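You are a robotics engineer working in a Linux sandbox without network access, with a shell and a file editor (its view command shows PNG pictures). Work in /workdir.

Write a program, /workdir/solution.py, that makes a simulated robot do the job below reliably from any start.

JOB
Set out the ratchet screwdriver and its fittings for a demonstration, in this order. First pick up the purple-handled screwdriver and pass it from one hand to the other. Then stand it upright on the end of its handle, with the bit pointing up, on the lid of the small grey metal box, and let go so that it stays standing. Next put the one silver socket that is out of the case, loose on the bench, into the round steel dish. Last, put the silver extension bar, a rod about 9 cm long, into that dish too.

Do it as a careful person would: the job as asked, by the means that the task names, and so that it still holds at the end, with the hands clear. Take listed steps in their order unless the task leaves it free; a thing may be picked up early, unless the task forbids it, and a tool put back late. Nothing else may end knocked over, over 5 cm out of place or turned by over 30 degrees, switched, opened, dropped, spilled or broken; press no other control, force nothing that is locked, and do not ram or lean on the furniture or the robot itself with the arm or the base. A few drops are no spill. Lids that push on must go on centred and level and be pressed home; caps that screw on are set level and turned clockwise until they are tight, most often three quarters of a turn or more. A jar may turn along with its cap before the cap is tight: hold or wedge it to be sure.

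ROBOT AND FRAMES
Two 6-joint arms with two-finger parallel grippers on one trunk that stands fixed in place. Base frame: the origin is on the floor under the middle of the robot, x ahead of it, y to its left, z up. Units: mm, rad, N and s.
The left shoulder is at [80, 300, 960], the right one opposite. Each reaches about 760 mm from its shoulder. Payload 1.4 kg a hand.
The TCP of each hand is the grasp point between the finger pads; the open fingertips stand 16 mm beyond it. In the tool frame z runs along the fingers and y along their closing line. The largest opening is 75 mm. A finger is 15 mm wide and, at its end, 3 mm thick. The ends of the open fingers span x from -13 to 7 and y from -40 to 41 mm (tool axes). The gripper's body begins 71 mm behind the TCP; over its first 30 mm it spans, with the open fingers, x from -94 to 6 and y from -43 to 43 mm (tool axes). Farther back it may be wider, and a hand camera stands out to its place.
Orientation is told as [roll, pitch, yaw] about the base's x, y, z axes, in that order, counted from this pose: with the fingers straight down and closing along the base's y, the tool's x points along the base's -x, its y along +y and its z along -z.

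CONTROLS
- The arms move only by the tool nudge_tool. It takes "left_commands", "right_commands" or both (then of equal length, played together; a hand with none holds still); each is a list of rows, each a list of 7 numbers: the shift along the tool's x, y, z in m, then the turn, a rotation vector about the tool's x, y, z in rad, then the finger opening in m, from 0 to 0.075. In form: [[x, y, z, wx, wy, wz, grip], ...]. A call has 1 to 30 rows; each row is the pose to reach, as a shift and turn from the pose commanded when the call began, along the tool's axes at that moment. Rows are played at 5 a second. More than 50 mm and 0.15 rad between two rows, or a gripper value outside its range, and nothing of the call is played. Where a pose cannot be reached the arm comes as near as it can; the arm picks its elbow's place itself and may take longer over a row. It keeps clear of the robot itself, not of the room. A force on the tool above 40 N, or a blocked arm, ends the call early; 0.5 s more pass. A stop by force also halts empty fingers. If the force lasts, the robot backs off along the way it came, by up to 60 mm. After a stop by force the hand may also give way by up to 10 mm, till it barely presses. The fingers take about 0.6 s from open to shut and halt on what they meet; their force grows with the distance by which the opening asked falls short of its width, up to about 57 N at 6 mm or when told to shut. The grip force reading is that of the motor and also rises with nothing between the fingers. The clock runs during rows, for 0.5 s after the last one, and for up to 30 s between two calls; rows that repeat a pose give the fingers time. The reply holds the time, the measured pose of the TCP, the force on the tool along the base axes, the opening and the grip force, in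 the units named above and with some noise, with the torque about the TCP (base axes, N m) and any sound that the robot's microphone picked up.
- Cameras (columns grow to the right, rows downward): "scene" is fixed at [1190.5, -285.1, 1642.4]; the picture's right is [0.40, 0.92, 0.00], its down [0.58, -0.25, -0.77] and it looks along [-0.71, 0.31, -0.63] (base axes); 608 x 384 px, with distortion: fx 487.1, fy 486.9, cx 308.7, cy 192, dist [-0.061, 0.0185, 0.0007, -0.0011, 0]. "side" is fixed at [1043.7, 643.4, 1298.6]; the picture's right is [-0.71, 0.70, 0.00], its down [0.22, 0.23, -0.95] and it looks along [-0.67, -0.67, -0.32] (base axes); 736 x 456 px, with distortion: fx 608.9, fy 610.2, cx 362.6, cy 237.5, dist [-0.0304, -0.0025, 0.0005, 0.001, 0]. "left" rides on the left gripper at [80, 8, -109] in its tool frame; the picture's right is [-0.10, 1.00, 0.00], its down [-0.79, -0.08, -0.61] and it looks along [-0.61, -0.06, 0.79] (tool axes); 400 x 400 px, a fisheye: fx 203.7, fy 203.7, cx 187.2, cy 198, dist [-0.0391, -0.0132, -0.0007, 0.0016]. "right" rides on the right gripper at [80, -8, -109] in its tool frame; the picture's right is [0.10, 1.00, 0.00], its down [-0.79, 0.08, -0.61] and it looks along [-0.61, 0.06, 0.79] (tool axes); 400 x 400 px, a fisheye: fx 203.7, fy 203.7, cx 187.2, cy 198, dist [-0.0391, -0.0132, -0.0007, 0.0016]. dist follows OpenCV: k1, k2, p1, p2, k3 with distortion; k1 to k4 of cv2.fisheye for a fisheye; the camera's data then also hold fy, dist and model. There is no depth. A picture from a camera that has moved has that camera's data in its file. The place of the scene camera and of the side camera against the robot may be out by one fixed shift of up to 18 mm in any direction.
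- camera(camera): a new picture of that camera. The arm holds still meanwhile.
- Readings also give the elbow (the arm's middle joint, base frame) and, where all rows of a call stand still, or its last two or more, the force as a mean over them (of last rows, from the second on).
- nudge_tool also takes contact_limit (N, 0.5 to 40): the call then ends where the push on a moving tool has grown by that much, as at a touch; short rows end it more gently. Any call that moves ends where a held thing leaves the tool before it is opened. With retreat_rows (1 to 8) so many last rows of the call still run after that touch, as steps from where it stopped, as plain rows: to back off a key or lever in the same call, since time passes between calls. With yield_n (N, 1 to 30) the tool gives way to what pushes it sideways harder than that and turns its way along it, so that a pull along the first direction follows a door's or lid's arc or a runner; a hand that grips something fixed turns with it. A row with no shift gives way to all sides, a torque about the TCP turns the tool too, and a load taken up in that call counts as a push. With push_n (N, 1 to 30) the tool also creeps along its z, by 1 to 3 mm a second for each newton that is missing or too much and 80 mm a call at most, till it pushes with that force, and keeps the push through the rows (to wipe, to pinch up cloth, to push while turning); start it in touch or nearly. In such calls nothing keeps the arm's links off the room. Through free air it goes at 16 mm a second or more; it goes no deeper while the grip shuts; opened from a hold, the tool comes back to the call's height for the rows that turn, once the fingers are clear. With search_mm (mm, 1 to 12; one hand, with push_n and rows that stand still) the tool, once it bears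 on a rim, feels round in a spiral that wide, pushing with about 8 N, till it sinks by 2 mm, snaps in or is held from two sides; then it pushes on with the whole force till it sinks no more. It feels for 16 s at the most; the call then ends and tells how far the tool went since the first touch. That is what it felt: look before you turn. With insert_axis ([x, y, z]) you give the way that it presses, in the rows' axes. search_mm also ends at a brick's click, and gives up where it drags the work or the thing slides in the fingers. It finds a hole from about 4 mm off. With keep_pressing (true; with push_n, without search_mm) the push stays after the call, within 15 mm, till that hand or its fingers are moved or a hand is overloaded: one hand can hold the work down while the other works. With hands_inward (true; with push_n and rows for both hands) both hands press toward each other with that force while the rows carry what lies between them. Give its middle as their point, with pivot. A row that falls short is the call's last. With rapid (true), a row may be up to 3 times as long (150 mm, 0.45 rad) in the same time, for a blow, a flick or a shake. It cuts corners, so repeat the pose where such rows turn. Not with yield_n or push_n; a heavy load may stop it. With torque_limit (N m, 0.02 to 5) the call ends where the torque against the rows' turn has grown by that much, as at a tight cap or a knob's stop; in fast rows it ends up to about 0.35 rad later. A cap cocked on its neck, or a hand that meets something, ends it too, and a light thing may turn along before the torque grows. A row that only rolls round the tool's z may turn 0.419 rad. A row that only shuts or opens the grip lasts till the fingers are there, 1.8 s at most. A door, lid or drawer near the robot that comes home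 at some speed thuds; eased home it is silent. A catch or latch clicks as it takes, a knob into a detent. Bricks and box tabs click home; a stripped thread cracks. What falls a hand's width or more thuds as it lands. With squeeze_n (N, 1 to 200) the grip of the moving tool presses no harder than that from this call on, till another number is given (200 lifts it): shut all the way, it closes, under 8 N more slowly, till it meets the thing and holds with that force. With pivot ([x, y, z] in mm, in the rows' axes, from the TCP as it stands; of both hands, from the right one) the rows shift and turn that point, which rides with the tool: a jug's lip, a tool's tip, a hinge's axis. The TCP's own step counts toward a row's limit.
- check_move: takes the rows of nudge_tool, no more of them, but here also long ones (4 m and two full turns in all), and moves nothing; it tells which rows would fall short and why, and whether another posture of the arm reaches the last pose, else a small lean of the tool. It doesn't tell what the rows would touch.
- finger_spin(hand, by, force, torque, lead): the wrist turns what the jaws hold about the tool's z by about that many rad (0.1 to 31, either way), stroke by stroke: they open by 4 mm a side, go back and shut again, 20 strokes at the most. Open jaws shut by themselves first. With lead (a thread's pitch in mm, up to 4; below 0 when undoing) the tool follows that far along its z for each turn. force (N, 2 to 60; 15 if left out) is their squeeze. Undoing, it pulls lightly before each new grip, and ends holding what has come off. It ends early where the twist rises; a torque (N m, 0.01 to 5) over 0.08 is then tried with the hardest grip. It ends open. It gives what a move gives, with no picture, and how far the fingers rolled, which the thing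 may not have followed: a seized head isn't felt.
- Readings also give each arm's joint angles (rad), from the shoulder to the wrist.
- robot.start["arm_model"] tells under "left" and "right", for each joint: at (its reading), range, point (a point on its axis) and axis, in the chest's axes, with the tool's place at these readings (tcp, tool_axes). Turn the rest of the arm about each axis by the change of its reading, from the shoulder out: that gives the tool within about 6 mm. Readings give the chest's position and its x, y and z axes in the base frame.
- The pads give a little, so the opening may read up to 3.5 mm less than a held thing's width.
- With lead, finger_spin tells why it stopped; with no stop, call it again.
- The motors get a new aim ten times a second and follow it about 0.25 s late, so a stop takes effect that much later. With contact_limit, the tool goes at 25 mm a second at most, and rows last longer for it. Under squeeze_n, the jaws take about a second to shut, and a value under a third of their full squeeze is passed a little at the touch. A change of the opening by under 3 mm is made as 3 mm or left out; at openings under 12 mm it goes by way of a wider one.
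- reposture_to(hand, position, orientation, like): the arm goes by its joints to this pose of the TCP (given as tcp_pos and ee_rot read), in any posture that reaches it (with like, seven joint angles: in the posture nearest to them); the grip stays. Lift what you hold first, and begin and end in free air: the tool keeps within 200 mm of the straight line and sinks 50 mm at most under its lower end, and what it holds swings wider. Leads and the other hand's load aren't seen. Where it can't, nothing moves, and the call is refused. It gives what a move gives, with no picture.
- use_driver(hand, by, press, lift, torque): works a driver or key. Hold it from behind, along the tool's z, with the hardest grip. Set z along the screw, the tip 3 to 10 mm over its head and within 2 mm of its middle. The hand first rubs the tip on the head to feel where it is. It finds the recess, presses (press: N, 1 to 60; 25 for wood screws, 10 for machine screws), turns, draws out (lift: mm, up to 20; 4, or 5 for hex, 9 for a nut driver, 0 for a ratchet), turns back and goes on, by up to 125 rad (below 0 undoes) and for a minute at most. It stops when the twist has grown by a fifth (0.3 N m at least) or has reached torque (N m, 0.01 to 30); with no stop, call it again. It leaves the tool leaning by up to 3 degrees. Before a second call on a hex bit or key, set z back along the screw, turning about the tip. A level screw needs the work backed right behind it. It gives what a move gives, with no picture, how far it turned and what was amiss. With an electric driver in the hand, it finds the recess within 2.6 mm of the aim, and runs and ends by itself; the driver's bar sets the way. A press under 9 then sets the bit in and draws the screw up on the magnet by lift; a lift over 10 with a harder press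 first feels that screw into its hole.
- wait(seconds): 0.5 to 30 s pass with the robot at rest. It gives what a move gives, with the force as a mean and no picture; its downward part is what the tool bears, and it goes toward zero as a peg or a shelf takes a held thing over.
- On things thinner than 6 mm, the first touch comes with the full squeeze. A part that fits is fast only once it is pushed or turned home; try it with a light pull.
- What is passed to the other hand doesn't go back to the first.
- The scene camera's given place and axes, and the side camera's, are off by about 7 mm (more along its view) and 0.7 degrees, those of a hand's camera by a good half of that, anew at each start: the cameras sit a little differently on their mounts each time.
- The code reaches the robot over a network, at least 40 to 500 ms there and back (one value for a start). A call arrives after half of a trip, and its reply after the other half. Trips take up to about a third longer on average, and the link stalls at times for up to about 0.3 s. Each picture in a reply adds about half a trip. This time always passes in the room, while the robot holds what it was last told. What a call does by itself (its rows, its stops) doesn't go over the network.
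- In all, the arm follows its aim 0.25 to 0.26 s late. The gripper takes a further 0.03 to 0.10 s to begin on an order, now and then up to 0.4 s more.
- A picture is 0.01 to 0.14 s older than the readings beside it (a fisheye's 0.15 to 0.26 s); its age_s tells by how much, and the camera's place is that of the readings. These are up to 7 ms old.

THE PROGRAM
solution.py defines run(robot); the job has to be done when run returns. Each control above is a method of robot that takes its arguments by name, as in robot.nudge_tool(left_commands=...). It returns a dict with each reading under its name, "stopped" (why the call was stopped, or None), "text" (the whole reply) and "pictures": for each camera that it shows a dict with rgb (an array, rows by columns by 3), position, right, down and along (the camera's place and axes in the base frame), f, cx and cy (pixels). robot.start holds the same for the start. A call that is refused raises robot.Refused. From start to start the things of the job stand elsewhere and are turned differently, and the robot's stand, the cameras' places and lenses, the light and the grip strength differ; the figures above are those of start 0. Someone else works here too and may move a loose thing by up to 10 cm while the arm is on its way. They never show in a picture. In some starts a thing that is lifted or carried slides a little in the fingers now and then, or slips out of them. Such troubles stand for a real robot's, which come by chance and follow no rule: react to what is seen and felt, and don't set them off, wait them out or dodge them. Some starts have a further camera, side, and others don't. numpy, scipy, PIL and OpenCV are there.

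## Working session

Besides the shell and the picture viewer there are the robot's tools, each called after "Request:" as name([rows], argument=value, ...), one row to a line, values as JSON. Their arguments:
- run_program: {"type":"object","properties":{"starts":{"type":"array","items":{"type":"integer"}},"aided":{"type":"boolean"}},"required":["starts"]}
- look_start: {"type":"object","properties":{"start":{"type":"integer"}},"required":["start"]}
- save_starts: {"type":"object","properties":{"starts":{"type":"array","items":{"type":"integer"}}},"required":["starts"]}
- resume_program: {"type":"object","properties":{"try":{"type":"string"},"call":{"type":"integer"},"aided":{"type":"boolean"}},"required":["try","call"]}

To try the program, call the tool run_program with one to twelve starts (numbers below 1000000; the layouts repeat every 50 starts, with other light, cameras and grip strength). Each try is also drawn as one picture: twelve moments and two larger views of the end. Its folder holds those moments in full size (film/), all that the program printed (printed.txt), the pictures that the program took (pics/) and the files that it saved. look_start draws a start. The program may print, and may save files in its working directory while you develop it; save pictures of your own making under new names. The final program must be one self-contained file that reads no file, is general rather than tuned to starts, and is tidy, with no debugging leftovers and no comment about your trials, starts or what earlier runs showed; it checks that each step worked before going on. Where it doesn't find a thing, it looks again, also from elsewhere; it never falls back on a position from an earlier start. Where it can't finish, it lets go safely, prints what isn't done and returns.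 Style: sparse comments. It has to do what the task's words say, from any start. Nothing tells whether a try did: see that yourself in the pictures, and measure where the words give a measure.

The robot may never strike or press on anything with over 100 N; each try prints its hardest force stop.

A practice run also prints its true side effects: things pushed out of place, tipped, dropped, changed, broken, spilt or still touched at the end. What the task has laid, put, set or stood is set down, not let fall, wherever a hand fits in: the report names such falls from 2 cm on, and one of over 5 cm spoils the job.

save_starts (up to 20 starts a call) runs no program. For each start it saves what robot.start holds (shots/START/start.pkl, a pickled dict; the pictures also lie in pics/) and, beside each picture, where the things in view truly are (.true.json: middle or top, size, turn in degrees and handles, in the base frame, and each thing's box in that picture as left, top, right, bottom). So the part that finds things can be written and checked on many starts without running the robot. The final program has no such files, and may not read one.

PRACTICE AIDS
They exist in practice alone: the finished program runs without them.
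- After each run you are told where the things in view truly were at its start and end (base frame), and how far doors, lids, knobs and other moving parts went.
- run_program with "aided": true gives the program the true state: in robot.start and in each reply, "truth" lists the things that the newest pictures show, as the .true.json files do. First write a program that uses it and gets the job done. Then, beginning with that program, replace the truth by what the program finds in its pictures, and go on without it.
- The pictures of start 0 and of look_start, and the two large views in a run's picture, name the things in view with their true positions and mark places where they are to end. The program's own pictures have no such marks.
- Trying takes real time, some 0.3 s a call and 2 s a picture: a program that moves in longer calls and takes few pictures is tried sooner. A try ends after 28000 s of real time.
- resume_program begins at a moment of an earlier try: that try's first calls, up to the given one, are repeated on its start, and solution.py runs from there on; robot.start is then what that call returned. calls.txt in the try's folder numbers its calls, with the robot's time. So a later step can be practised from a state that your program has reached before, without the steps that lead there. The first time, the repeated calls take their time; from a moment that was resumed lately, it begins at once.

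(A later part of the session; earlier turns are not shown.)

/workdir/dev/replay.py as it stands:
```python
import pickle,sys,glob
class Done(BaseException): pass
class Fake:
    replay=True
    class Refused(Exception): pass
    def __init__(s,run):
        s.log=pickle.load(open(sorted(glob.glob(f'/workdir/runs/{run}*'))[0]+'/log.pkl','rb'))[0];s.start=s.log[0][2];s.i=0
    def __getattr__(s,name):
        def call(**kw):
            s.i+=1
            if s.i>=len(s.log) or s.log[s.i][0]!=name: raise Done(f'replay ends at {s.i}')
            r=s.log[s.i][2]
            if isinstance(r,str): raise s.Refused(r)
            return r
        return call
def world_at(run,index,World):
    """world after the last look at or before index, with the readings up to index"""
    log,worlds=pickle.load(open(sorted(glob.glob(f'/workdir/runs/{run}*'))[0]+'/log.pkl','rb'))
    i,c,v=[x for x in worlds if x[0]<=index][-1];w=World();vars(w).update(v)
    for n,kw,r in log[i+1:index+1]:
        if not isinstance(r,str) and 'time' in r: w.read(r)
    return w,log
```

```bash
cd /workdir; n=$(grep -n "stow socket" runs/026_start169/trace.txt | head -1 | cut -d: -f1); sed -n "20,$((n-8))p" runs/026_start169/trace.txt | sed -e 's/| dish [^|]*//' -e 's/| bar .*//' | cut -c1-200; cat dev/show.py | head -20; cat dev/grips.py
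```

```text
 * plan_grasp [38.99 -0.    0.5   1.  ] 0.5
 [10 t14] pick right driver offer
  . clasp right 75 -> 75.1
  * plan_grasp [38.99 -0.    0.5   1.  ] 0.5
  . travel right x1 to [ 426. -302.  979.] err [3.3 0.5 8.6] [ 0.3 -1.7  0.7] lag [ 0.3  0.7  0.1 -0.1  0.6  0.4] w 75.1 F [-0. -0.  3.]
  o 13 right | box 0.00 [ 1.1  0.2 -0.3] | driver 0.52 [ 1.2 -0.  -0.1] 
  . slide right x1 to [ 430. -300.  961.] err [ 0.3  0.8 -0.1] [-0.3  0.1 -0. ] lag [ 0.   0.6  0.3 -0.2  0.1  0.2] w 75.1 F [-0. -1.  1.]
  . lower right x1 to [ 434. -300.  944.] err [-0.   0.2  0.2] [-0.2  0.3 -0.1] lag [-0.1  0.3  0.7 -0.6 -0.2  0.1] w 75.1 F [ 0. -0.  2.]
  o 16 right | box 0.00 [ 1.  -0.  -0.3] | driver 0.49 [ 1.4  0.1 -0.1] 
  . lower right x1 to [ 437. -300.  929.] err [-0.9  0.6 -0.3] [ 0.3 -0.1  0. ] lag [-0.1  0.5  0.2 -0.2  0.1  0.1] w 75.1 F [-1.  0.  2.]
  o 18 right | box 0.00 [ 1.2 -0.1 -0.3] | driver 0.50 [ 1.7 -0.  -0.1] 
  . lower right x1 to [ 439. -300.  919.] err [0.6 0.2 1. ] [ 0.1 -0.  -0.2] lag [-0.1  0.5  0.4 -0.3  0.1 -0.2] w 75.1 F [-1.  0.  2.]
  [19 t38] seize right driver offer
   . clasp right 0 -> 32.1
  . slide right x2 to [ 428. -301.  980.] err [-0.8  0.1 -0.6] [-0.   0.4 -0. ] lag [-0.  -1.1 -1.  -1.2 -0.1 -0.2] w 32.1 F [ 0.  1. -4.]
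  o 23 right | box 0.00 [ 1.1 -0.1 -0.3] | driver 0.56 [ 1.6 -0.1  1.6] 
 [23 t44] hand_over
  . clasp left 75 -> 75.1
  * plan_offer [478.57  18.78 971.78] 1.8
  . travel right x1 to [479.  19. 972.] err [ 0.3 -5.1  3. ] [-0.9 -0.4 -1. ] lag [ 0.2  0.1 -1.4 -2.3 -1.   0.3] w 32.1 F [-4. -2. -1.]
  . slide right x1 to [479.  19. 972.] err [ 0.4 -0.2  0.1] [-0.1 -0.2  0. ] lag [ 0.2  0.1 -1.3 -2.4 -1.   0.5] w 32.1 F [-4. -2. -1.]
  o 27 right | box 0.69 [ 1.2  0.7 -0.1] | driver 0.51 [1.3 0.4 1.1] 
  * plan_take [78.03  1.1  -0.06] 3.7
  . travel left x1 to [ 502.   94. 1011.] err [-1.3  2.9  0.6] [ 1.  -0.7  0.1] lag [-0.2  0.7 -0.5 -0.6  0.7 -0.6] w 75.1 F [-5.  0. -1.]
  o 29 left | box 0.82 [ 0.7  0.4 -0.2] | driver 0.70 [0.7 1.2 0.6] 
  * plan_take [77.98  1.11 -0.06] 4.1
  . slide left x2 to [508.  59. 992.] err [ 0.3 -0.7 -0.6] [-0.2 -0.  -0.3] lag [-0.1  0.6 -0.3 -0.  -0.4 -0.2] w 75.1 F [-6.  1. -1.]
  o 32 left | box 0.00 [ 0.5  0.4 -0.2] | driver 0.66 [-0.4  0.2  0.6] 
  * plan_take [78.16  1.09 -0.06] 4.3
  . slide left x1 to [515.  25. 972.] err [0.1 2.  0.6] [0.5 0.2 0.2] lag [-0.2  0.7  0.  -1.  -0.  -0.5] w 75.1 F [-4.  1. -1.]
  o 34 left | box 0.00 [ 0.6  0.4 -0.2] | driver 0.67 [-0.4  0.3  0.9] 
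  * plan_take [78.29  1.1  -0.06] 4.2
  . slide left x1 to [515.  25. 972.] err [ 0.2 -0.1  0.3] [-0.2 -0.1  0. ] lag [-0.2  0.7 -0.2 -0.6 -0.1 -0.4] w 75.1 F [-4.  1.  0.]
  [35 t66] seize left driver stand
   . clasp left 0 -> 32.7
  . clasp right 46 -> 46.2
  . slide right x1 to [ 453.  -49. 1009.] err [5.2 5.2 7.4] [ 0.6 -1.3  0.3] lag [-0.1 -0.6  0.4  0.3 -0.3 -0.2] w 46.2 F [4. 1. 0.]
  . clasp right 75 -> 75.1
  . slide left x2 to [516.  24. 986.] err [ 0.7  0.4 -5.3] [0.4 0.7 0. ] lag [-0.2 -0.9 -0.6 -0.9  0.7 -0.4] w 32.7 F [-3.  2. -3.]
  o 42 left | box 0.00 [ 0.5  0.3 -0.2] | driver 0.62 [ 1.1 -0.6 -0.9] 
 [42 t76] stand
  . travel right x1 to [ 330. -330. 1090.] err [-2.2  2.6 -2.6] [1.1 0.4 0.2] lag [ 0.1 -0.6 -0.3  0.2  0.6 -0.2] w 75.1 F [-0.  0. -2.]
  [43 t81] recall box
   o 44 scene | box 0.00 [ 0.5  0.3 -0.2] 
   o 45 side | box 0.64 [ 0.5  0.3 -0.2] 
  * plan_stand ((0, 0), np.float64(-0.5633840117019039)) 0.9
  . travel left x1 to [ 481.  200. 1067.] err [-3.7 -5.1 -1.9] [-0.7  1.8 -1.2] lag [ 0.1 -0.9 -0.  -3.   0.   0.2] w 32.7 F [ 2. -1. -2.]
  . slide left x2 to [ 481.  200. 1057.] err [ 0.3  0.6 -1.1] [ 0.2 -0.3  0.2] lag [-0.1 -0.2 -0.2 -2.1 -0.2  0. ] w 32.7 F [1. 0. 1.]
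  o 49 left | box 0.76 [ 0.2  0.2 -0.1] | driver 0.72 [0.7 2.1 1.4] tilt[ 0.6 -0.6] true[0.7 0.4] z973.5 
  * plan_view [ 377.17  139.97 1087.89] 1.8
  . travel right x1 to [ 377.  140. 1088.] err [-2.6 -4.5  3.4] [-0.4 -0.1  0. ] lag [ 0.2  0.7 -0.7 -0.4  0.3  0.2] w 75.1 F [-3. -4. -2.]
  o 51 right | box 0.57 [ 0.4  0.4 -0. ] | driver 0.68 [1.5 1.8 2.2] tilt[ 0.4 -0.3] true[0.7 0.4] z972.5 
  . slide left x1 to [ 481.  200. 1044.] err [-0.1  0.8  0.2] [0.  0.3 0.2] lag [-0.1 -0.1 -0.1 -2.7 -0.1  0.1] w 32.7 F [-0.  0.  0.]
  * plan_view [ 475.43   93.3  1090.35] 0.4
  . travel right x1 to [ 475.   93. 1090.] err [1.5 2.4 0.8] [-0.  -0.4 -0.6] lag [-0.2  0.6 -0.3 -0.1 -0.4 -0.4] w 75.1 F [-8. -3. -4.]
  o 54 right | box 0.75 [ 0.3  0.5 -0.1] | driver 0.61 [0.8 1.8 1.3] tilt[0.8 0.1] true[0.7 0.7] z961.5 
  . slide left x1 to [ 481.  200. 1034.] err [0.9 0.2 0.4] [-0.1  0.2  0.1] lag [-0.1 -0.2  0.1 -2.9  0.   0.2] w 32.7 F [-1. -0.  1.]
  * plan_view [ 428.48  119.18 1106.64] 0.0
  . travel right x1 to [ 428.  119. 1107.] err [ 4.8  0.3 -7.6] [-0.5  0.3  0.5] lag [ 0.3 -0.7  0.1 -0.   0.4  0.4] w 75.1 F [3. 3. 2.]
  o 57 right | box 0.57 [ 0.3  0.5 -0.1] | driver 0.47 [-0.6  0.9  1.3] tilt[0.3 0.1] true[0.  0.4] z951.5 
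  . slide left x1 to [ 481.  200. 1028.] err [-0.1  0.4  1. ] [ 0.2 -0.2  0.2] lag [-0.1  0.   0.  -3.   0.4 -0. ] w 32.7 F [1. 1. 0.]
  [58 t114] watch_driver
   o 59 right | box 0.57 [ 0.3  0.5 -0.1] | driver 0.48 [-1.   0.7  1.5] tilt[ 0.1 -0.5] true[-0.4 -0. ] z946.5 
  . slide left x1 to [ 481.  200. 1027.] err [-0.1  0.4 -0.4] [ 0.2 -0.1 -0.1] lag [-0.1 -0.  -0.  -2.9  0.3 -0.3] w 32.7 F [-0. -1.  0.]
  . slide left x1 to [ 481.  200. 1023.] err [0.5 0.2 3. ] [ 0.2 -0.7 -0.1] lag [-0.1  0.1  0.1 -2.6  0.2 -0.6] w 32.7 F [ 0. -0.  2.]
  . slide left x2 to [ 483.  200. 1026.] err [0.3 0.6 0. ] [-0.3 -0.1  0.3] lag [-0.2 -0.1 -0.8 -0.5  0.3 -0.2] w 32.7 F [ 1.  0. -2.]
  o 64 right | box 0.59 [ 0.2  0.5 -0.1] | driver 0.44 [-0.6  1.6  1.2] tilt[-0.2  0.3] true[-0.7  0.7] z943.5 
# usage: show.py RUN idx[,idx..] [k]  -> overlay of estimate (green) on logged pictures
exec(open('dev/lib.py').read())
import replay,pickle
run=sys.argv[1];idx=list(map(int,sys.argv[2].split(',')));k=float(sys.argv[3]) if len(sys.argv)>3 else 1.5
log,worlds=pickle.load(open(sorted(glob.glob(f'/workdir/runs/{run}*'))[0]+'/log.pkl','rb'));ims=[]
for i in idx:
    j,c,v=[x for x in worlds if x[0]==i][-1];w=World();vars(w).update(v)
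    view=View(c,log[i][2]['pictures'][c]);im=None
    for n in w.things:
        w.screen(view,n,w.thing(n));im=draw(view,OUTLINES[n],w.thing(n),im,k)
    if c in HANDS and w.opening[c]>74:
        view.cover([]);im=draw(view,fingers_outline,w.tool(c),im,k,(0,0,255))
    cv2.putText(im,f'{i} {c}',(5,18),0,.6,(0,255,255),1)
    H=int(400*k);im=cv2.resize(im,(H,int(im.shape[0]*H/im.shape[1])),interpolation=cv2.INTER_AREA) if c not in HANDS else im
    ims.append(np.vstack([im,np.zeros((H-im.shape[0],H,3),np.uint8)]))
sheet(ims,min(len(ims),int(sys.argv[4]) if len(sys.argv)>4 else 2),'/tmp/show.png')
# usage: grips.py RUN.. -> each hold: thing, hand, force, seconds, path length, ended by slip?
import glob,pickle,sys,numpy as np
for pat in sys.argv[1:]:
  for f in sorted(glob.glob(f'/workdir/runs/{pat}*/log.pkl')):
    log=pickle.load(open(f,'rb'))[0];grip={};line=f.split('/')[-2]
    for i,(n,kw,r) in enumerate(log):
        if isinstance(r,str) or n!='nudge_tool': continue
        h=[k for k in('left','right') if k+'_commands' in kw][0];rows=kw[h+'_commands']
        if rows[-1][6]==0 and h not in grip: grip[h]=(r['time'],r[h+'_grip_width'],r[h+'_grip_force'])
        slip=r['stopped'] and 'left the tool' in r['stopped']
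        if h in grip and grip[h] and (slip or rows[-1][6]>0):
            t,w,F=grip[h];line+=f" | {h[0]}{'D' if w>25 else 's' if w>13 else 'b' if w>5 else '-'} {F:.0f}N {r['time']-t:.0f}s"+(' SLIP' if slip else '');grip[h]=None
        if rows[-1][6]>0: grip.pop(h,None)
    print(line)
```

```bash
cd /workdir; OMP_NUM_THREADS=1 python3 dev/show.py 026_start169 59,64,67,68 1 4; python3 -c "
import cv2;i=cv2.imread('/tmp/show.png');print(i.shape)"
```

```text
(400, 1600, 3)
```

```bash
cd /workdir && wc -l src/*.py && cat src/70_job.py
```

```text
   85 src/00_head.py
   75 src/10_arm.py
  129 src/20_shapes.py
  239 src/30_view.py
  255 src/40_world.py
  351 src/50_plan.py
  121 src/60_rig.py
  402 src/70_job.py
 1657 total
# ---------------------------------------------------------------- the job

PARK = {hand: facing([330, 330 * SIDE[hand], 1090], -0.35 * SIDE[hand], 0.6) for hand in HANDS}
SURVEY = [(470, 150), (620, 130), (470, 400), (650, 350), (480, -30), (400, 560)]


class Job(Rig):
    def __init__(self, robot):
        super().__init__(robot)
        self.use = None  # what the thing in hand is grasped for
        self.passed = False
        self.spots = None
        self.moved, self.missing = set(), set()  # things just seen at a new place, or not found at theirs
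        self.before, self.delivered = {}, set()  # how the dish looked before a thing was picked; things let go in it
        self.misses = dict.fromkeys(OUTLINES, 0)
        for camera, picture in robot.start['pictures'].items():
            self.look(camera, OUTLINES if camera in self.fixed else (), OUTLINES, picture)

    def begin(self):
        for hand in HANDS:
            tool = self.world.tool(hand)
            self.slide(hand, shifted(tool, [-8, 0, max(1015 - tool[2, 3], 0)]), 25)
        self.take_stock()
        self.know(*OUTLINES)

    def take_stock(self):
        for hand in HANDS:
            self.park(hand)
        for camera in self.fixed:
            self.look(camera, OUTLINES, OUTLINES)
        for hand in HANDS:
            self.look(hand, OUTLINES, OUTLINES, afresh=True)

    def park(self, hand):
        if apart_by(self.world.tool(hand), PARK[hand]) > 25:
            self.travel(hand, PARK[hand])
        if hand in self.upset:
            self.realign(hand)

    def glance(self, name, cameras):
        return any([name in self.look(camera, {'box', 'dish', name}, {name}) for camera in cameras])

    def find(self, name):
        """Look for a thing from afar, then from one place over the bench after another."""
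        world = self.world
        moved, self.moved = self.moved, set()
        if name in moved or self.glance(name, self.fixed):
            return
        free = [hand for hand in HANDS if not world.held_by(hand)]
        for hand in free:
            self.park(hand)
        if self.glance(name, free + self.fixed):
            return
        for x, y in SURVEY:
            for hand in free:
                target = np.array([x, y * SIDE[hand], BENCH])
                tool, cost = plan_view(world, hand, target, bearing(hand, target), 260, 0.8)
                if cost < 100:
                    self.travel(hand, tool)
                    seen = name in self.look(hand, OUTLINES, {name})
                    self.park(hand)
                    if seen:
                        return
        world.blanks[name].clear()
        if not self.glance(name, free + self.fixed) and name not in world.things:
            raise Trouble(f'the {name} is not to be found')

    def know(self, *names):
        for name in names:
            if name not in self.world.things:
                self.find(name)

    def recall(self, name):
        """Check on a thing that a hand may well be hiding."""
        self.glance(name, self.fixed)
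        self.know(name)

    def miss(self, name, what):
        self.misses[name] += 1
        self.missing.add(name)
        self.world.blanks[name].append(self.world.thing(name)[:2, 3])
        raise Trouble(what)

    def confirm(self, name, *groups):
        """Make sure that a thing is where it was, with one group of cameras after another; tell all that was seen."""
        world = self.world
        before, seen = world.thing(name), set()
        for group in groups:
            if name not in seen:
                seen = seen.union(*(self.look(camera, OUTLINES, {name}) for camera in group))
        if name not in seen and self.misses[name] < 3:
            self.miss(name, f'the {name} is not seen where it was')
        after = world.thing(name)
        if np.linalg.norm(after[:3, 3] - before[:3, 3]) > 18 or abs(after[:3, 2] @ before[:3, 2]) < 0.96:
            self.moved = {name}
            raise Trouble(f'the {name} is seen to lie elsewhere')
        return seen

    def feasible(self, plan, what):
        """The plan's choice; without one, the thing in hand is to be laid down and taken anew."""
        choice, cost = plan
        if cost >= 100:
            self.use = None
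            raise Trouble(f'there is no room to {what}')
        return choice

    def pick(self, hand, name, use):
        world = self.world
        self.park(OTHER[hand])
        self.clasp(hand, OPENING[name])
        choice = self.feasible(plan_grasp(world, hand, name, use), f'take the {name}')
        axis = world.thing(name)[:3, 2]

        def hold(height):
            T = world.thing(name)
            return backed(grasp(name, T, choice * [1, 1, 1, T[:3, 2] @ axis]), height)

        self.travel(hand, hold(60), name)
        self.confirm(name, [hand], self.fixed if self.misses[name] > 1 else ())
        self.slide(hand, hold(42))
        for height, within in ((25, 6), (10, 4)):
            self.lower(hand, hold(height), within)
            self.confirm(name, [hand], self.fixed, [OTHER[hand]])
        self.lower(hand, hold(0))
        self.seize(hand, name, use)
        self.slide(hand, backed(world.tool(hand), 60), within=8)
        self.feel(hand, name)

    def seize(self, hand, name, use):
        self.clasp(hand, 0)
        if not WIDTHS[name][0] < self.world.opening[hand] < WIDTHS[name][1]:
            self.clasp(hand, OPENING[name])
            self.miss(name, f'the {hand} hand has missed the {name}')
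        self.world.grip(name, hand)
        self.delivered.discard(name)
        self.use = use

    def feel(self, hand, name):
        """See how the thing sits in the fingers now."""
        self.world.loosen(name, 3, 5)
        return name in self.look(hand, OUTLINES)

    def release(self, hand, name, opening, rest):
        self.world.put(name, rest, doubt(3, 3))
        self.clasp(hand, opening)

    def relay(self, hand, name, taker, use):
        """Lay the thing down where the taker can get at it."""
        world = self.world
        self.park(OTHER[hand])
        choice = self.feasible(plan_relay(world, hand, name, taker, use), f'lay the {name} down')
        self.travel(hand, backed(on_bench(world, name, choice)[0], 60))
        self.feel(hand, name)
        tool, rest = on_bench(world, name, choice)
        self.lower(hand, backed(tool, 20), 6)
        self.lower(hand, tool)
        self.release(hand, name, OPENING[name], rest)
        self.slide(hand, backed(world.tool(hand), 60))
        self.look(hand, OUTLINES, {name})

    def hand_over(self):
        world = self.world
        self.park(TAKER)
        self.clasp(TAKER, WIDE)
        offer = self.feasible(plan_offer(world), 'offer the screwdriver')
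        self.travel(GIVER, offer)
        self.slide(GIVER, offer, within=4)
        self.feel(GIVER, 'driver')

        def hold(back):
            choice = self.feasible(plan_take(world), 'take over the screwdriver')
            return second_hold(world, world.tool(GIVER), choice) @ pose(-back * Z)

        self.travel(TAKER, hold(80), 'driver')
        for back, step, within in ((40, 12, 2.5), (0, 12, 2.5), (0, 6, 1.5)):
            if 'driver' not in self.look(TAKER, OUTLINES) and back:
                raise Trouble('the second hand does not see the screwdriver')
            self.slide(TAKER, hold(back), step, within)
        self.seize(TAKER, 'driver', 'stand')
        self.clasp(GIVER, 46)
        self.passed = True
        self.slide(GIVER, world.tool(GIVER) @ pose(-80 * Z))
        self.clasp(GIVER, WIDE)
        self.slide(TAKER, shifted(world.tool(TAKER), 15 * Z), within=6)
        self.feel(TAKER, 'driver')

    def watch_driver(self):
        """Make sure of how the screwdriver sits in the taker's fingers, or else have it taken anew."""
        self.world.loosen('driver', 2, 3)
        if not any('driver' in self.look(camera, OUTLINES) for camera in (GIVER, TAKER, *self.fixed)):
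            self.use = None
            raise Trouble('the screwdriver is not seen in the fingers')

    def stand(self):
        world, self.passed = self.world, True
        self.park(GIVER)
        self.recall('box')
        spot, yaw = self.feasible(plan_stand(world, self.spots), 'stand the screwdriver')

        def upright(height):
            return plumb(world, lid_point(world, spot) + height * Z, yaw)

        self.travel(TAKER, upright(45), 'box')
        self.slide(TAKER, upright(35), within=4)
        self.feel(TAKER, 'driver')
        for angle, height in ((1.0, 20), (2.1, 10), (1.57, 4)):
            tool, cost = plan_view(world, GIVER, lid_point(world, spot) + 90 * Z, yaw + angle, 240, 0.3)
            if cost < 100:
                self.travel(GIVER, tool)
            if 'driver' not in self.confirm('box', [GIVER], self.fixed, [TAKER]):
                self.watch_driver()
            self.slide(TAKER, upright(height), 6, 1.2)
        self.watch_driver()
        self.slide(TAKER, upright(3), 3, 0.8)
        self.slide(TAKER, upright(-1), 1.5)
        for _ in range(3):
            self.slide(TAKER, plumb(world, world.thing('driver')[:3, 3], yaw), 2, 0.7, 3)
            self.look(GIVER, OUTLINES)
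            T = world.thing('driver')
            if np.hypot(*T[:2, 2]) < np.radians(1.5) and T[2, 3] < LID + 4:
                break
            self.slide(TAKER, upright(0), 2)
        else:
            raise Trouble('the screwdriver does not come to stand upright')
        self.release(TAKER, 'driver', WIDE, pose([*T[:2, 3], LID], aligning(T[:3, 2], Z) @ T[:3, :3]))
        self.slide(TAKER, withdrawn(world.tool(TAKER)), 8)
        if not self.glance('driver', HANDS) and not self.glance('driver', self.fixed):
            world.forget('driver')

    def standing(self):
        world = self.world
        if not self.passed or 'driver' in world.holder or 'driver' not in world.things:
            return False
        T = world.thing('driver')
        return T[2, 2] > 0.98 and distance('box', world.thing('box'), T[:3, 3] - 15 * Z) < 0

    def set_driver(self):
        world = self.world
        self.know('box')
        self.spots = self.spots or plan_spots(world)
        for _ in range(10):
            hand, use = (TAKER, 'stand') if self.passed else (GIVER, 'offer')
            if 'driver' not in world.holder:
                self.find('driver')
                if self.standing():
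                    return
                if plan_grasp(alone(world, hand), hand, 'driver', use)[1] >= 100:
                    use = None
                    if not self.passed and plan_grasp(alone(world, hand), hand, 'driver')[1] >= 100:
                        hand = TAKER
                self.pick(hand, 'driver', use)
            elif self.use == 'offer':
                self.hand_over()
            elif self.use == 'stand':
                self.stand()
                if self.standing():
                    return
            else:
                self.relay(world.holder['driver'], 'driver', hand, use)
        raise Trouble('the screwdriver cannot be taken the right way')

    def deliver(self, hand, name):
        world = self.world
        self.park(OTHER[hand])
        self.recall('dish')
        choice = self.feasible(plan_release(world, hand, name), 'reach the dish')
        self.travel(hand, backed(over_dish(world, name, choice)[0], 50), 'dish')
        world.loosen(name, 3, 5)
        self.confirm('dish', [*self.fixed, OTHER[hand], hand])
        choice = self.feasible(plan_release(world, hand, name), 'reach the dish')
        self.travel(hand, backed(over_dish(world, name, choice)[0], 30), 'dish')
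        self.slide(hand, backed(over_dish(world, name, choice)[0], 18), 10, 4)
        self.look(hand, OUTLINES)
        self.lower(hand, over_dish(world, name, choice)[0])
        rest = world.thing(name)
        if cdist(apply(rest, np.vstack(skin(name)))[:, :2], world.thing('dish')[None, :2, 3]).max() > 72:
            raise Trouble(f'the {name} is not within the rim of the dish')
        rest[2, 3] = DISH_FLOOR + RESTS[name]
        self.release(hand, name, LETTING_GO[name], rest)
        self.delivered.add(name)
        self.slide(hand, backed(world.tool(hand), 60), 10)

    def dish_pictures(self):
        """The detail inside the dish for each camera that sees it, with the hands parked."""
        for hand in HANDS:
            self.park(hand)
        for cameras in (self.fixed, HANDS):
            pictures = {camera: (self.view.detail(self.world.thing('dish')), self.world.thing('dish'))
                        for camera in cameras if 'dish' in self.look(camera, {'box', 'dish'})}
            if pictures:
                break
        return pictures

    def stowed(self, name):
        """Whether a thing that has left the hand is in the dish: new detail shows there, and it lies nowhere else."""
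        delivered, before = name in self.delivered, self.before.get(name)
        if before is None or (name in self.world.things and not delivered):
            return False
        after = self.dish_pictures()
        new = any(novelty(*before[camera], *after[camera]) > 0.06 for camera in after if camera in before)
        return (new and delivered) or (not self.glance(name, [*self.fixed, *HANDS]) and (new or delivered))

    def stow(self, name):
        world = self.world
        self.know('dish')
        for _ in range(8):
            hand = world.holder.get(name)
            if hand and self.use == 'dish':
                self.deliver(hand, name)
            elif hand:
                self.relay(hand, name, OTHER[hand], None)
            elif self.stowed(name):
                return
            else:
                if name not in self.before:
                    self.before[name] = self.dish_pictures()
                self.find(name)
                _, hand, direct = plan_stow(world, name)
                if not hand:
                    self.miss(name, f'neither hand can get at the {name}')
                self.pick(hand, name, 'dish' if direct else None)
        raise Trouble(f'the {name} does not get into the dish')

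    def clear(self):
        """Draw the empty hands back from whatever they are at, and park them."""
        world = self.world
        for hand in HANDS:
            tool = world.tool(hand)
            if world.held_by(hand) or apart_by(tool, PARK[hand]) < 25:
                continue
            self.clasp(hand, self.gape[hand])
            ways = [backed(tool, 55), withdrawn(tool), tool @ pose(-70 * Z)]
            paths = [twisted(tool, np.linspace(0, twist_to(tool, way), 4)[1:, None]) for way in ways]
            costs = [sum(strain(world, hand, [T], world.opening[hand])[0] for T in path) for path in paths]
            if min(costs) < 1000:
                self.slide(hand, ways[np.argmin(costs)])
        for hand in HANDS:
            if not world.held_by(hand):
                self.park(hand)

    def finish(self):
        """Check with the hands clear that the screwdriver still stands."""
        self.clear()
        self.know('box')
        if not self.glance('driver', [*HANDS, *self.fixed]):
            self.world.forget('driver')
        if not self.standing():
            self.set_driver()
            self.clear()

    def abandon(self):
        for name, hand in list(self.world.holder.items()):
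            self.relay(hand, name, hand, None)
        self.clear()

    def regroup(self, thoroughly):
        """After trouble: get the hands clear, give up what was believed in vain, and look again."""
        world = self.world
        self.clear()
        while self.missing:
            name = self.missing.pop()
            if name not in world.holder:
                world.forget(name)
        if thoroughly and not world.holder:
            self.take_stock()

    def persist(self, step, *arguments):
        """Try a step until it works, and tell whether it did."""
        for attempt in range(12):
            try:
                if attempt:
                    self.regroup(attempt % 4 == 3)
                step(*arguments)
                return True
            except (Trouble, self.robot.Refused) as trouble:
                print(f'Trouble: {trouble}.')
        return False


def novelty(old, dish_then, new, dish_now):
    """How strongly some patch differs between two pictures of the inside of the dish, if that has stayed in place."""
    if np.linalg.norm(dish_now[:3, 3] - dish_then[:3, 3]) > 10:
        return 0.0
    near = np.ones((3, 3))
    excess = np.maximum(new - cv2.dilate(old, near), cv2.erode(old, near) - new)
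    return cv2.GaussianBlur(excess.clip(0), (0, 0), 3).max()


def run(robot):
    job = Job(robot)
    steps = [('finding the things', job.begin),
             ('passing the screwdriver and standing it on the box', job.set_driver),
             ('putting the socket in the dish', job.stow, 'socket'),
             ('putting the extension bar in the dish', job.stow, 'bar'),
             ('leaving the screwdriver standing with the hands clear', job.finish)]
    while steps and job.persist(*steps[0][1:]):
        steps.pop(0)
    if steps:
        job.persist(job.abandon)
        print('Not done: ' + '; '.join(step[0] for step in steps) + '.')
    else:
        print('Done.')
```

```bash
cd /workdir && cat src/60_rig.py
```

```text
# ---------------------------------------------------------------- moving and looking

WIDTHS = dict(driver=(25, 36), socket=(13.5, 27), bar=(5.5, 13.5))


class Rig:
    def __init__(self, robot):
        self.robot, self.world = robot, World()
        self.world.read(robot.start)
        self.fixed = [name for name in robot.start['pictures'] if name not in HANDS]
        self.aim = {hand: forward(hand, self.world.joints[hand]) for hand in HANDS}
        self.lag = {hand: np.zeros(6) for hand in HANDS}
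        self.jaws, self.gape = dict.fromkeys(HANDS, WIDE), dict.fromkeys(HANDS, WIDE)
        self.upset = set()
        self.reply, self.view = robot.start, None

    def note(self, hand, reply, moved=True):
        self.reply = reply
        self.world.read(reply)
        halted = reply['stopped'] or (moved and 'out of reach' in reply['text'] and 'out of reach')
        for arm in HANDS:
            if reply['stopped'] or (halted and arm == hand):
                self.aim[arm] = forward(arm, self.world.joints[arm])
                self.upset.add(arm)
            self.lag[arm] = np.clip(inverse(arm, self.aim[arm]) - self.world.joints[arm], -0.09, 0.09)
        for name, holder in list(self.world.holder.items()):
            if self.jaws[holder] == 0 and self.world.opening[holder] < WIDTHS[name][0] - 2:
                self.world.forget(name)
                raise Trouble(f'the {name} has left the {holder} hand')
        if halted:
            raise Trouble(f'the {hand} arm was halted: {halted}')

    def play(self, hand, poses):
        poses = np.concatenate([poses, poses[-1:], poses[-1:]])
        for batch in np.array_split(poses, np.ceil(len(poses) / 30)):
            steps = inv(self.aim[hand]) @ batch
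            rows = np.c_[steps[:, :3, 3] / 1000, Rotation.from_matrix(steps[:, :3, :3]).as_rotvec(),
                         np.full(len(batch), self.jaws[hand] / 1000)]
            reply = self.robot.nudge_tool(**{hand + '_commands': rows.tolist()})
            self.aim[hand] = batch[-1]
            self.note(hand, reply, np.abs(rows[:, :6]).max() > 1e-6)

    def command(self, hand, q):
        """The joint angles to ask for, so that the arm comes to rest at these readings."""
        asked = q + self.lag[hand]
        asked += max(LOWEST[2] - 0.03 - asked[2], 0) * np.array([0, -0.5, 1, -0.5, 0, 0])
        return np.clip(asked, LOWEST - 0.05, HIGHEST + 0.05)

    def travel(self, hand, tool, near=None):
        """Go to a tool pose round whatever is in the way."""
        way = route(self.world, hand, self.world.solve(hand, tool), self.world.opening[hand], near)
        stops = [inverse(hand, self.aim[hand])] + [self.command(hand, q) for q in way]
        fine = forward(hand, np.vstack([np.linspace(a, b, 200) for a, b in zip(stops, stops[1:])]))
        steps = inv(fine[:-1]) @ fine[1:]
        effort = np.maximum(np.linalg.norm(steps[:, :3, 3], axis=1) / 30,
                            Rotation.from_matrix(steps[:, :3, :3]).magnitude() / 0.1).cumsum()
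        share = np.linspace(0, 1, 3 + int(1.25 * effort[-1]))[1:]
        share -= 0.25 * np.sin(2 * np.pi * share) / (2 * np.pi)
        self.play(hand, fine[1:][np.searchsorted(effort, share * effort[-1]).clip(max=len(effort) - 1)])

    def shift(self, hand, q, step):
        twist = twist_to(self.aim[hand], forward(hand, self.command(hand, q)))
        count = 1 + int(max(np.linalg.norm(twist[:3]) / step, np.linalg.norm(twist[3:]) / 0.07))
        self.play(hand, twisted(self.aim[hand], np.linspace(0, twist, count + 1)[1:]))

    def slide(self, hand, tool, step=14, within=np.inf, tries=4):
        """Go straight to a tool pose, and correct until it is reached within so many mm."""
        for _ in range(tries):
            self.shift(hand, self.world.solve(hand, tool), step)
            if apart_by(self.world.tool(hand), tool) < within:
                return

    def lower(self, hand, tool, within=1.6):
        """Go down to a tool pose. Friction makes corrections jerky, so they are damped and never go back up."""
        for damping in (0, 120, 120, 120, 120):
            q = self.world.joints[hand]
            motion = rates(hand, q) * np.repeat([1, 100], 3)
            gain = np.linalg.solve(motion @ motion.T + damping ** 2 * np.eye(6), motion @ motion.T)
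            self.shift(hand, q + gain @ (self.world.solve(hand, shifted(tool, 0.5 * Z)) - q), 5)
            if self.world.tool(hand)[2, 3] < tool[2, 3] + within:
                return

    def clasp(self, hand, opening):
        self.jaws[hand], self.gape[hand] = opening, opening or self.gape[hand]
        self.play(hand, self.aim[hand][None])

    def realign(self, hand):
        """Make the robot's commanded pose the known one again; the hand must be in free air."""
        T = self.aim[hand]
        self.upset.discard(hand)
        angles = Rotation.from_matrix(T[:3, :3] * [-1, 1, -1]).as_euler('xyz')
        try:
            reply = self.robot.reposture_to(hand=hand, position=T[:3, 3].tolist(), orientation=angles.tolist(),
                                            like=list(self.reply[hand + '_joint angles']))
        except self.robot.Refused:
            return
        self.note(hand, reply)

    def look(self, camera, names, search=(), picture=None, afresh=False):
        """Take a picture and tell which of these things it shows; those in search may be anywhere."""
        world = self.world
        view = self.view = View(camera, picture or self.robot.camera(camera=camera)['pictures'][camera])
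        if not view.usable:
            return set()
        if camera in HANDS and world.opening[camera] > WIDE - 1:
            world.calibrate(view)
        if afresh and len(world.things) > 1:
            world.register(view)
        seen = {name for name in OUTLINES if name in names and (name in search or name in world.things)
                and world.locate(view, name, name in search)}
        world.screen(view)
        if camera in self.fixed:
            world.brinks[camera] = view.brink()
        return seen


def apart_by(A, B):
    twist = twist_to(A, B)
    return max(np.linalg.norm(twist[:3]), 100 * np.linalg.norm(twist[3:]))
```

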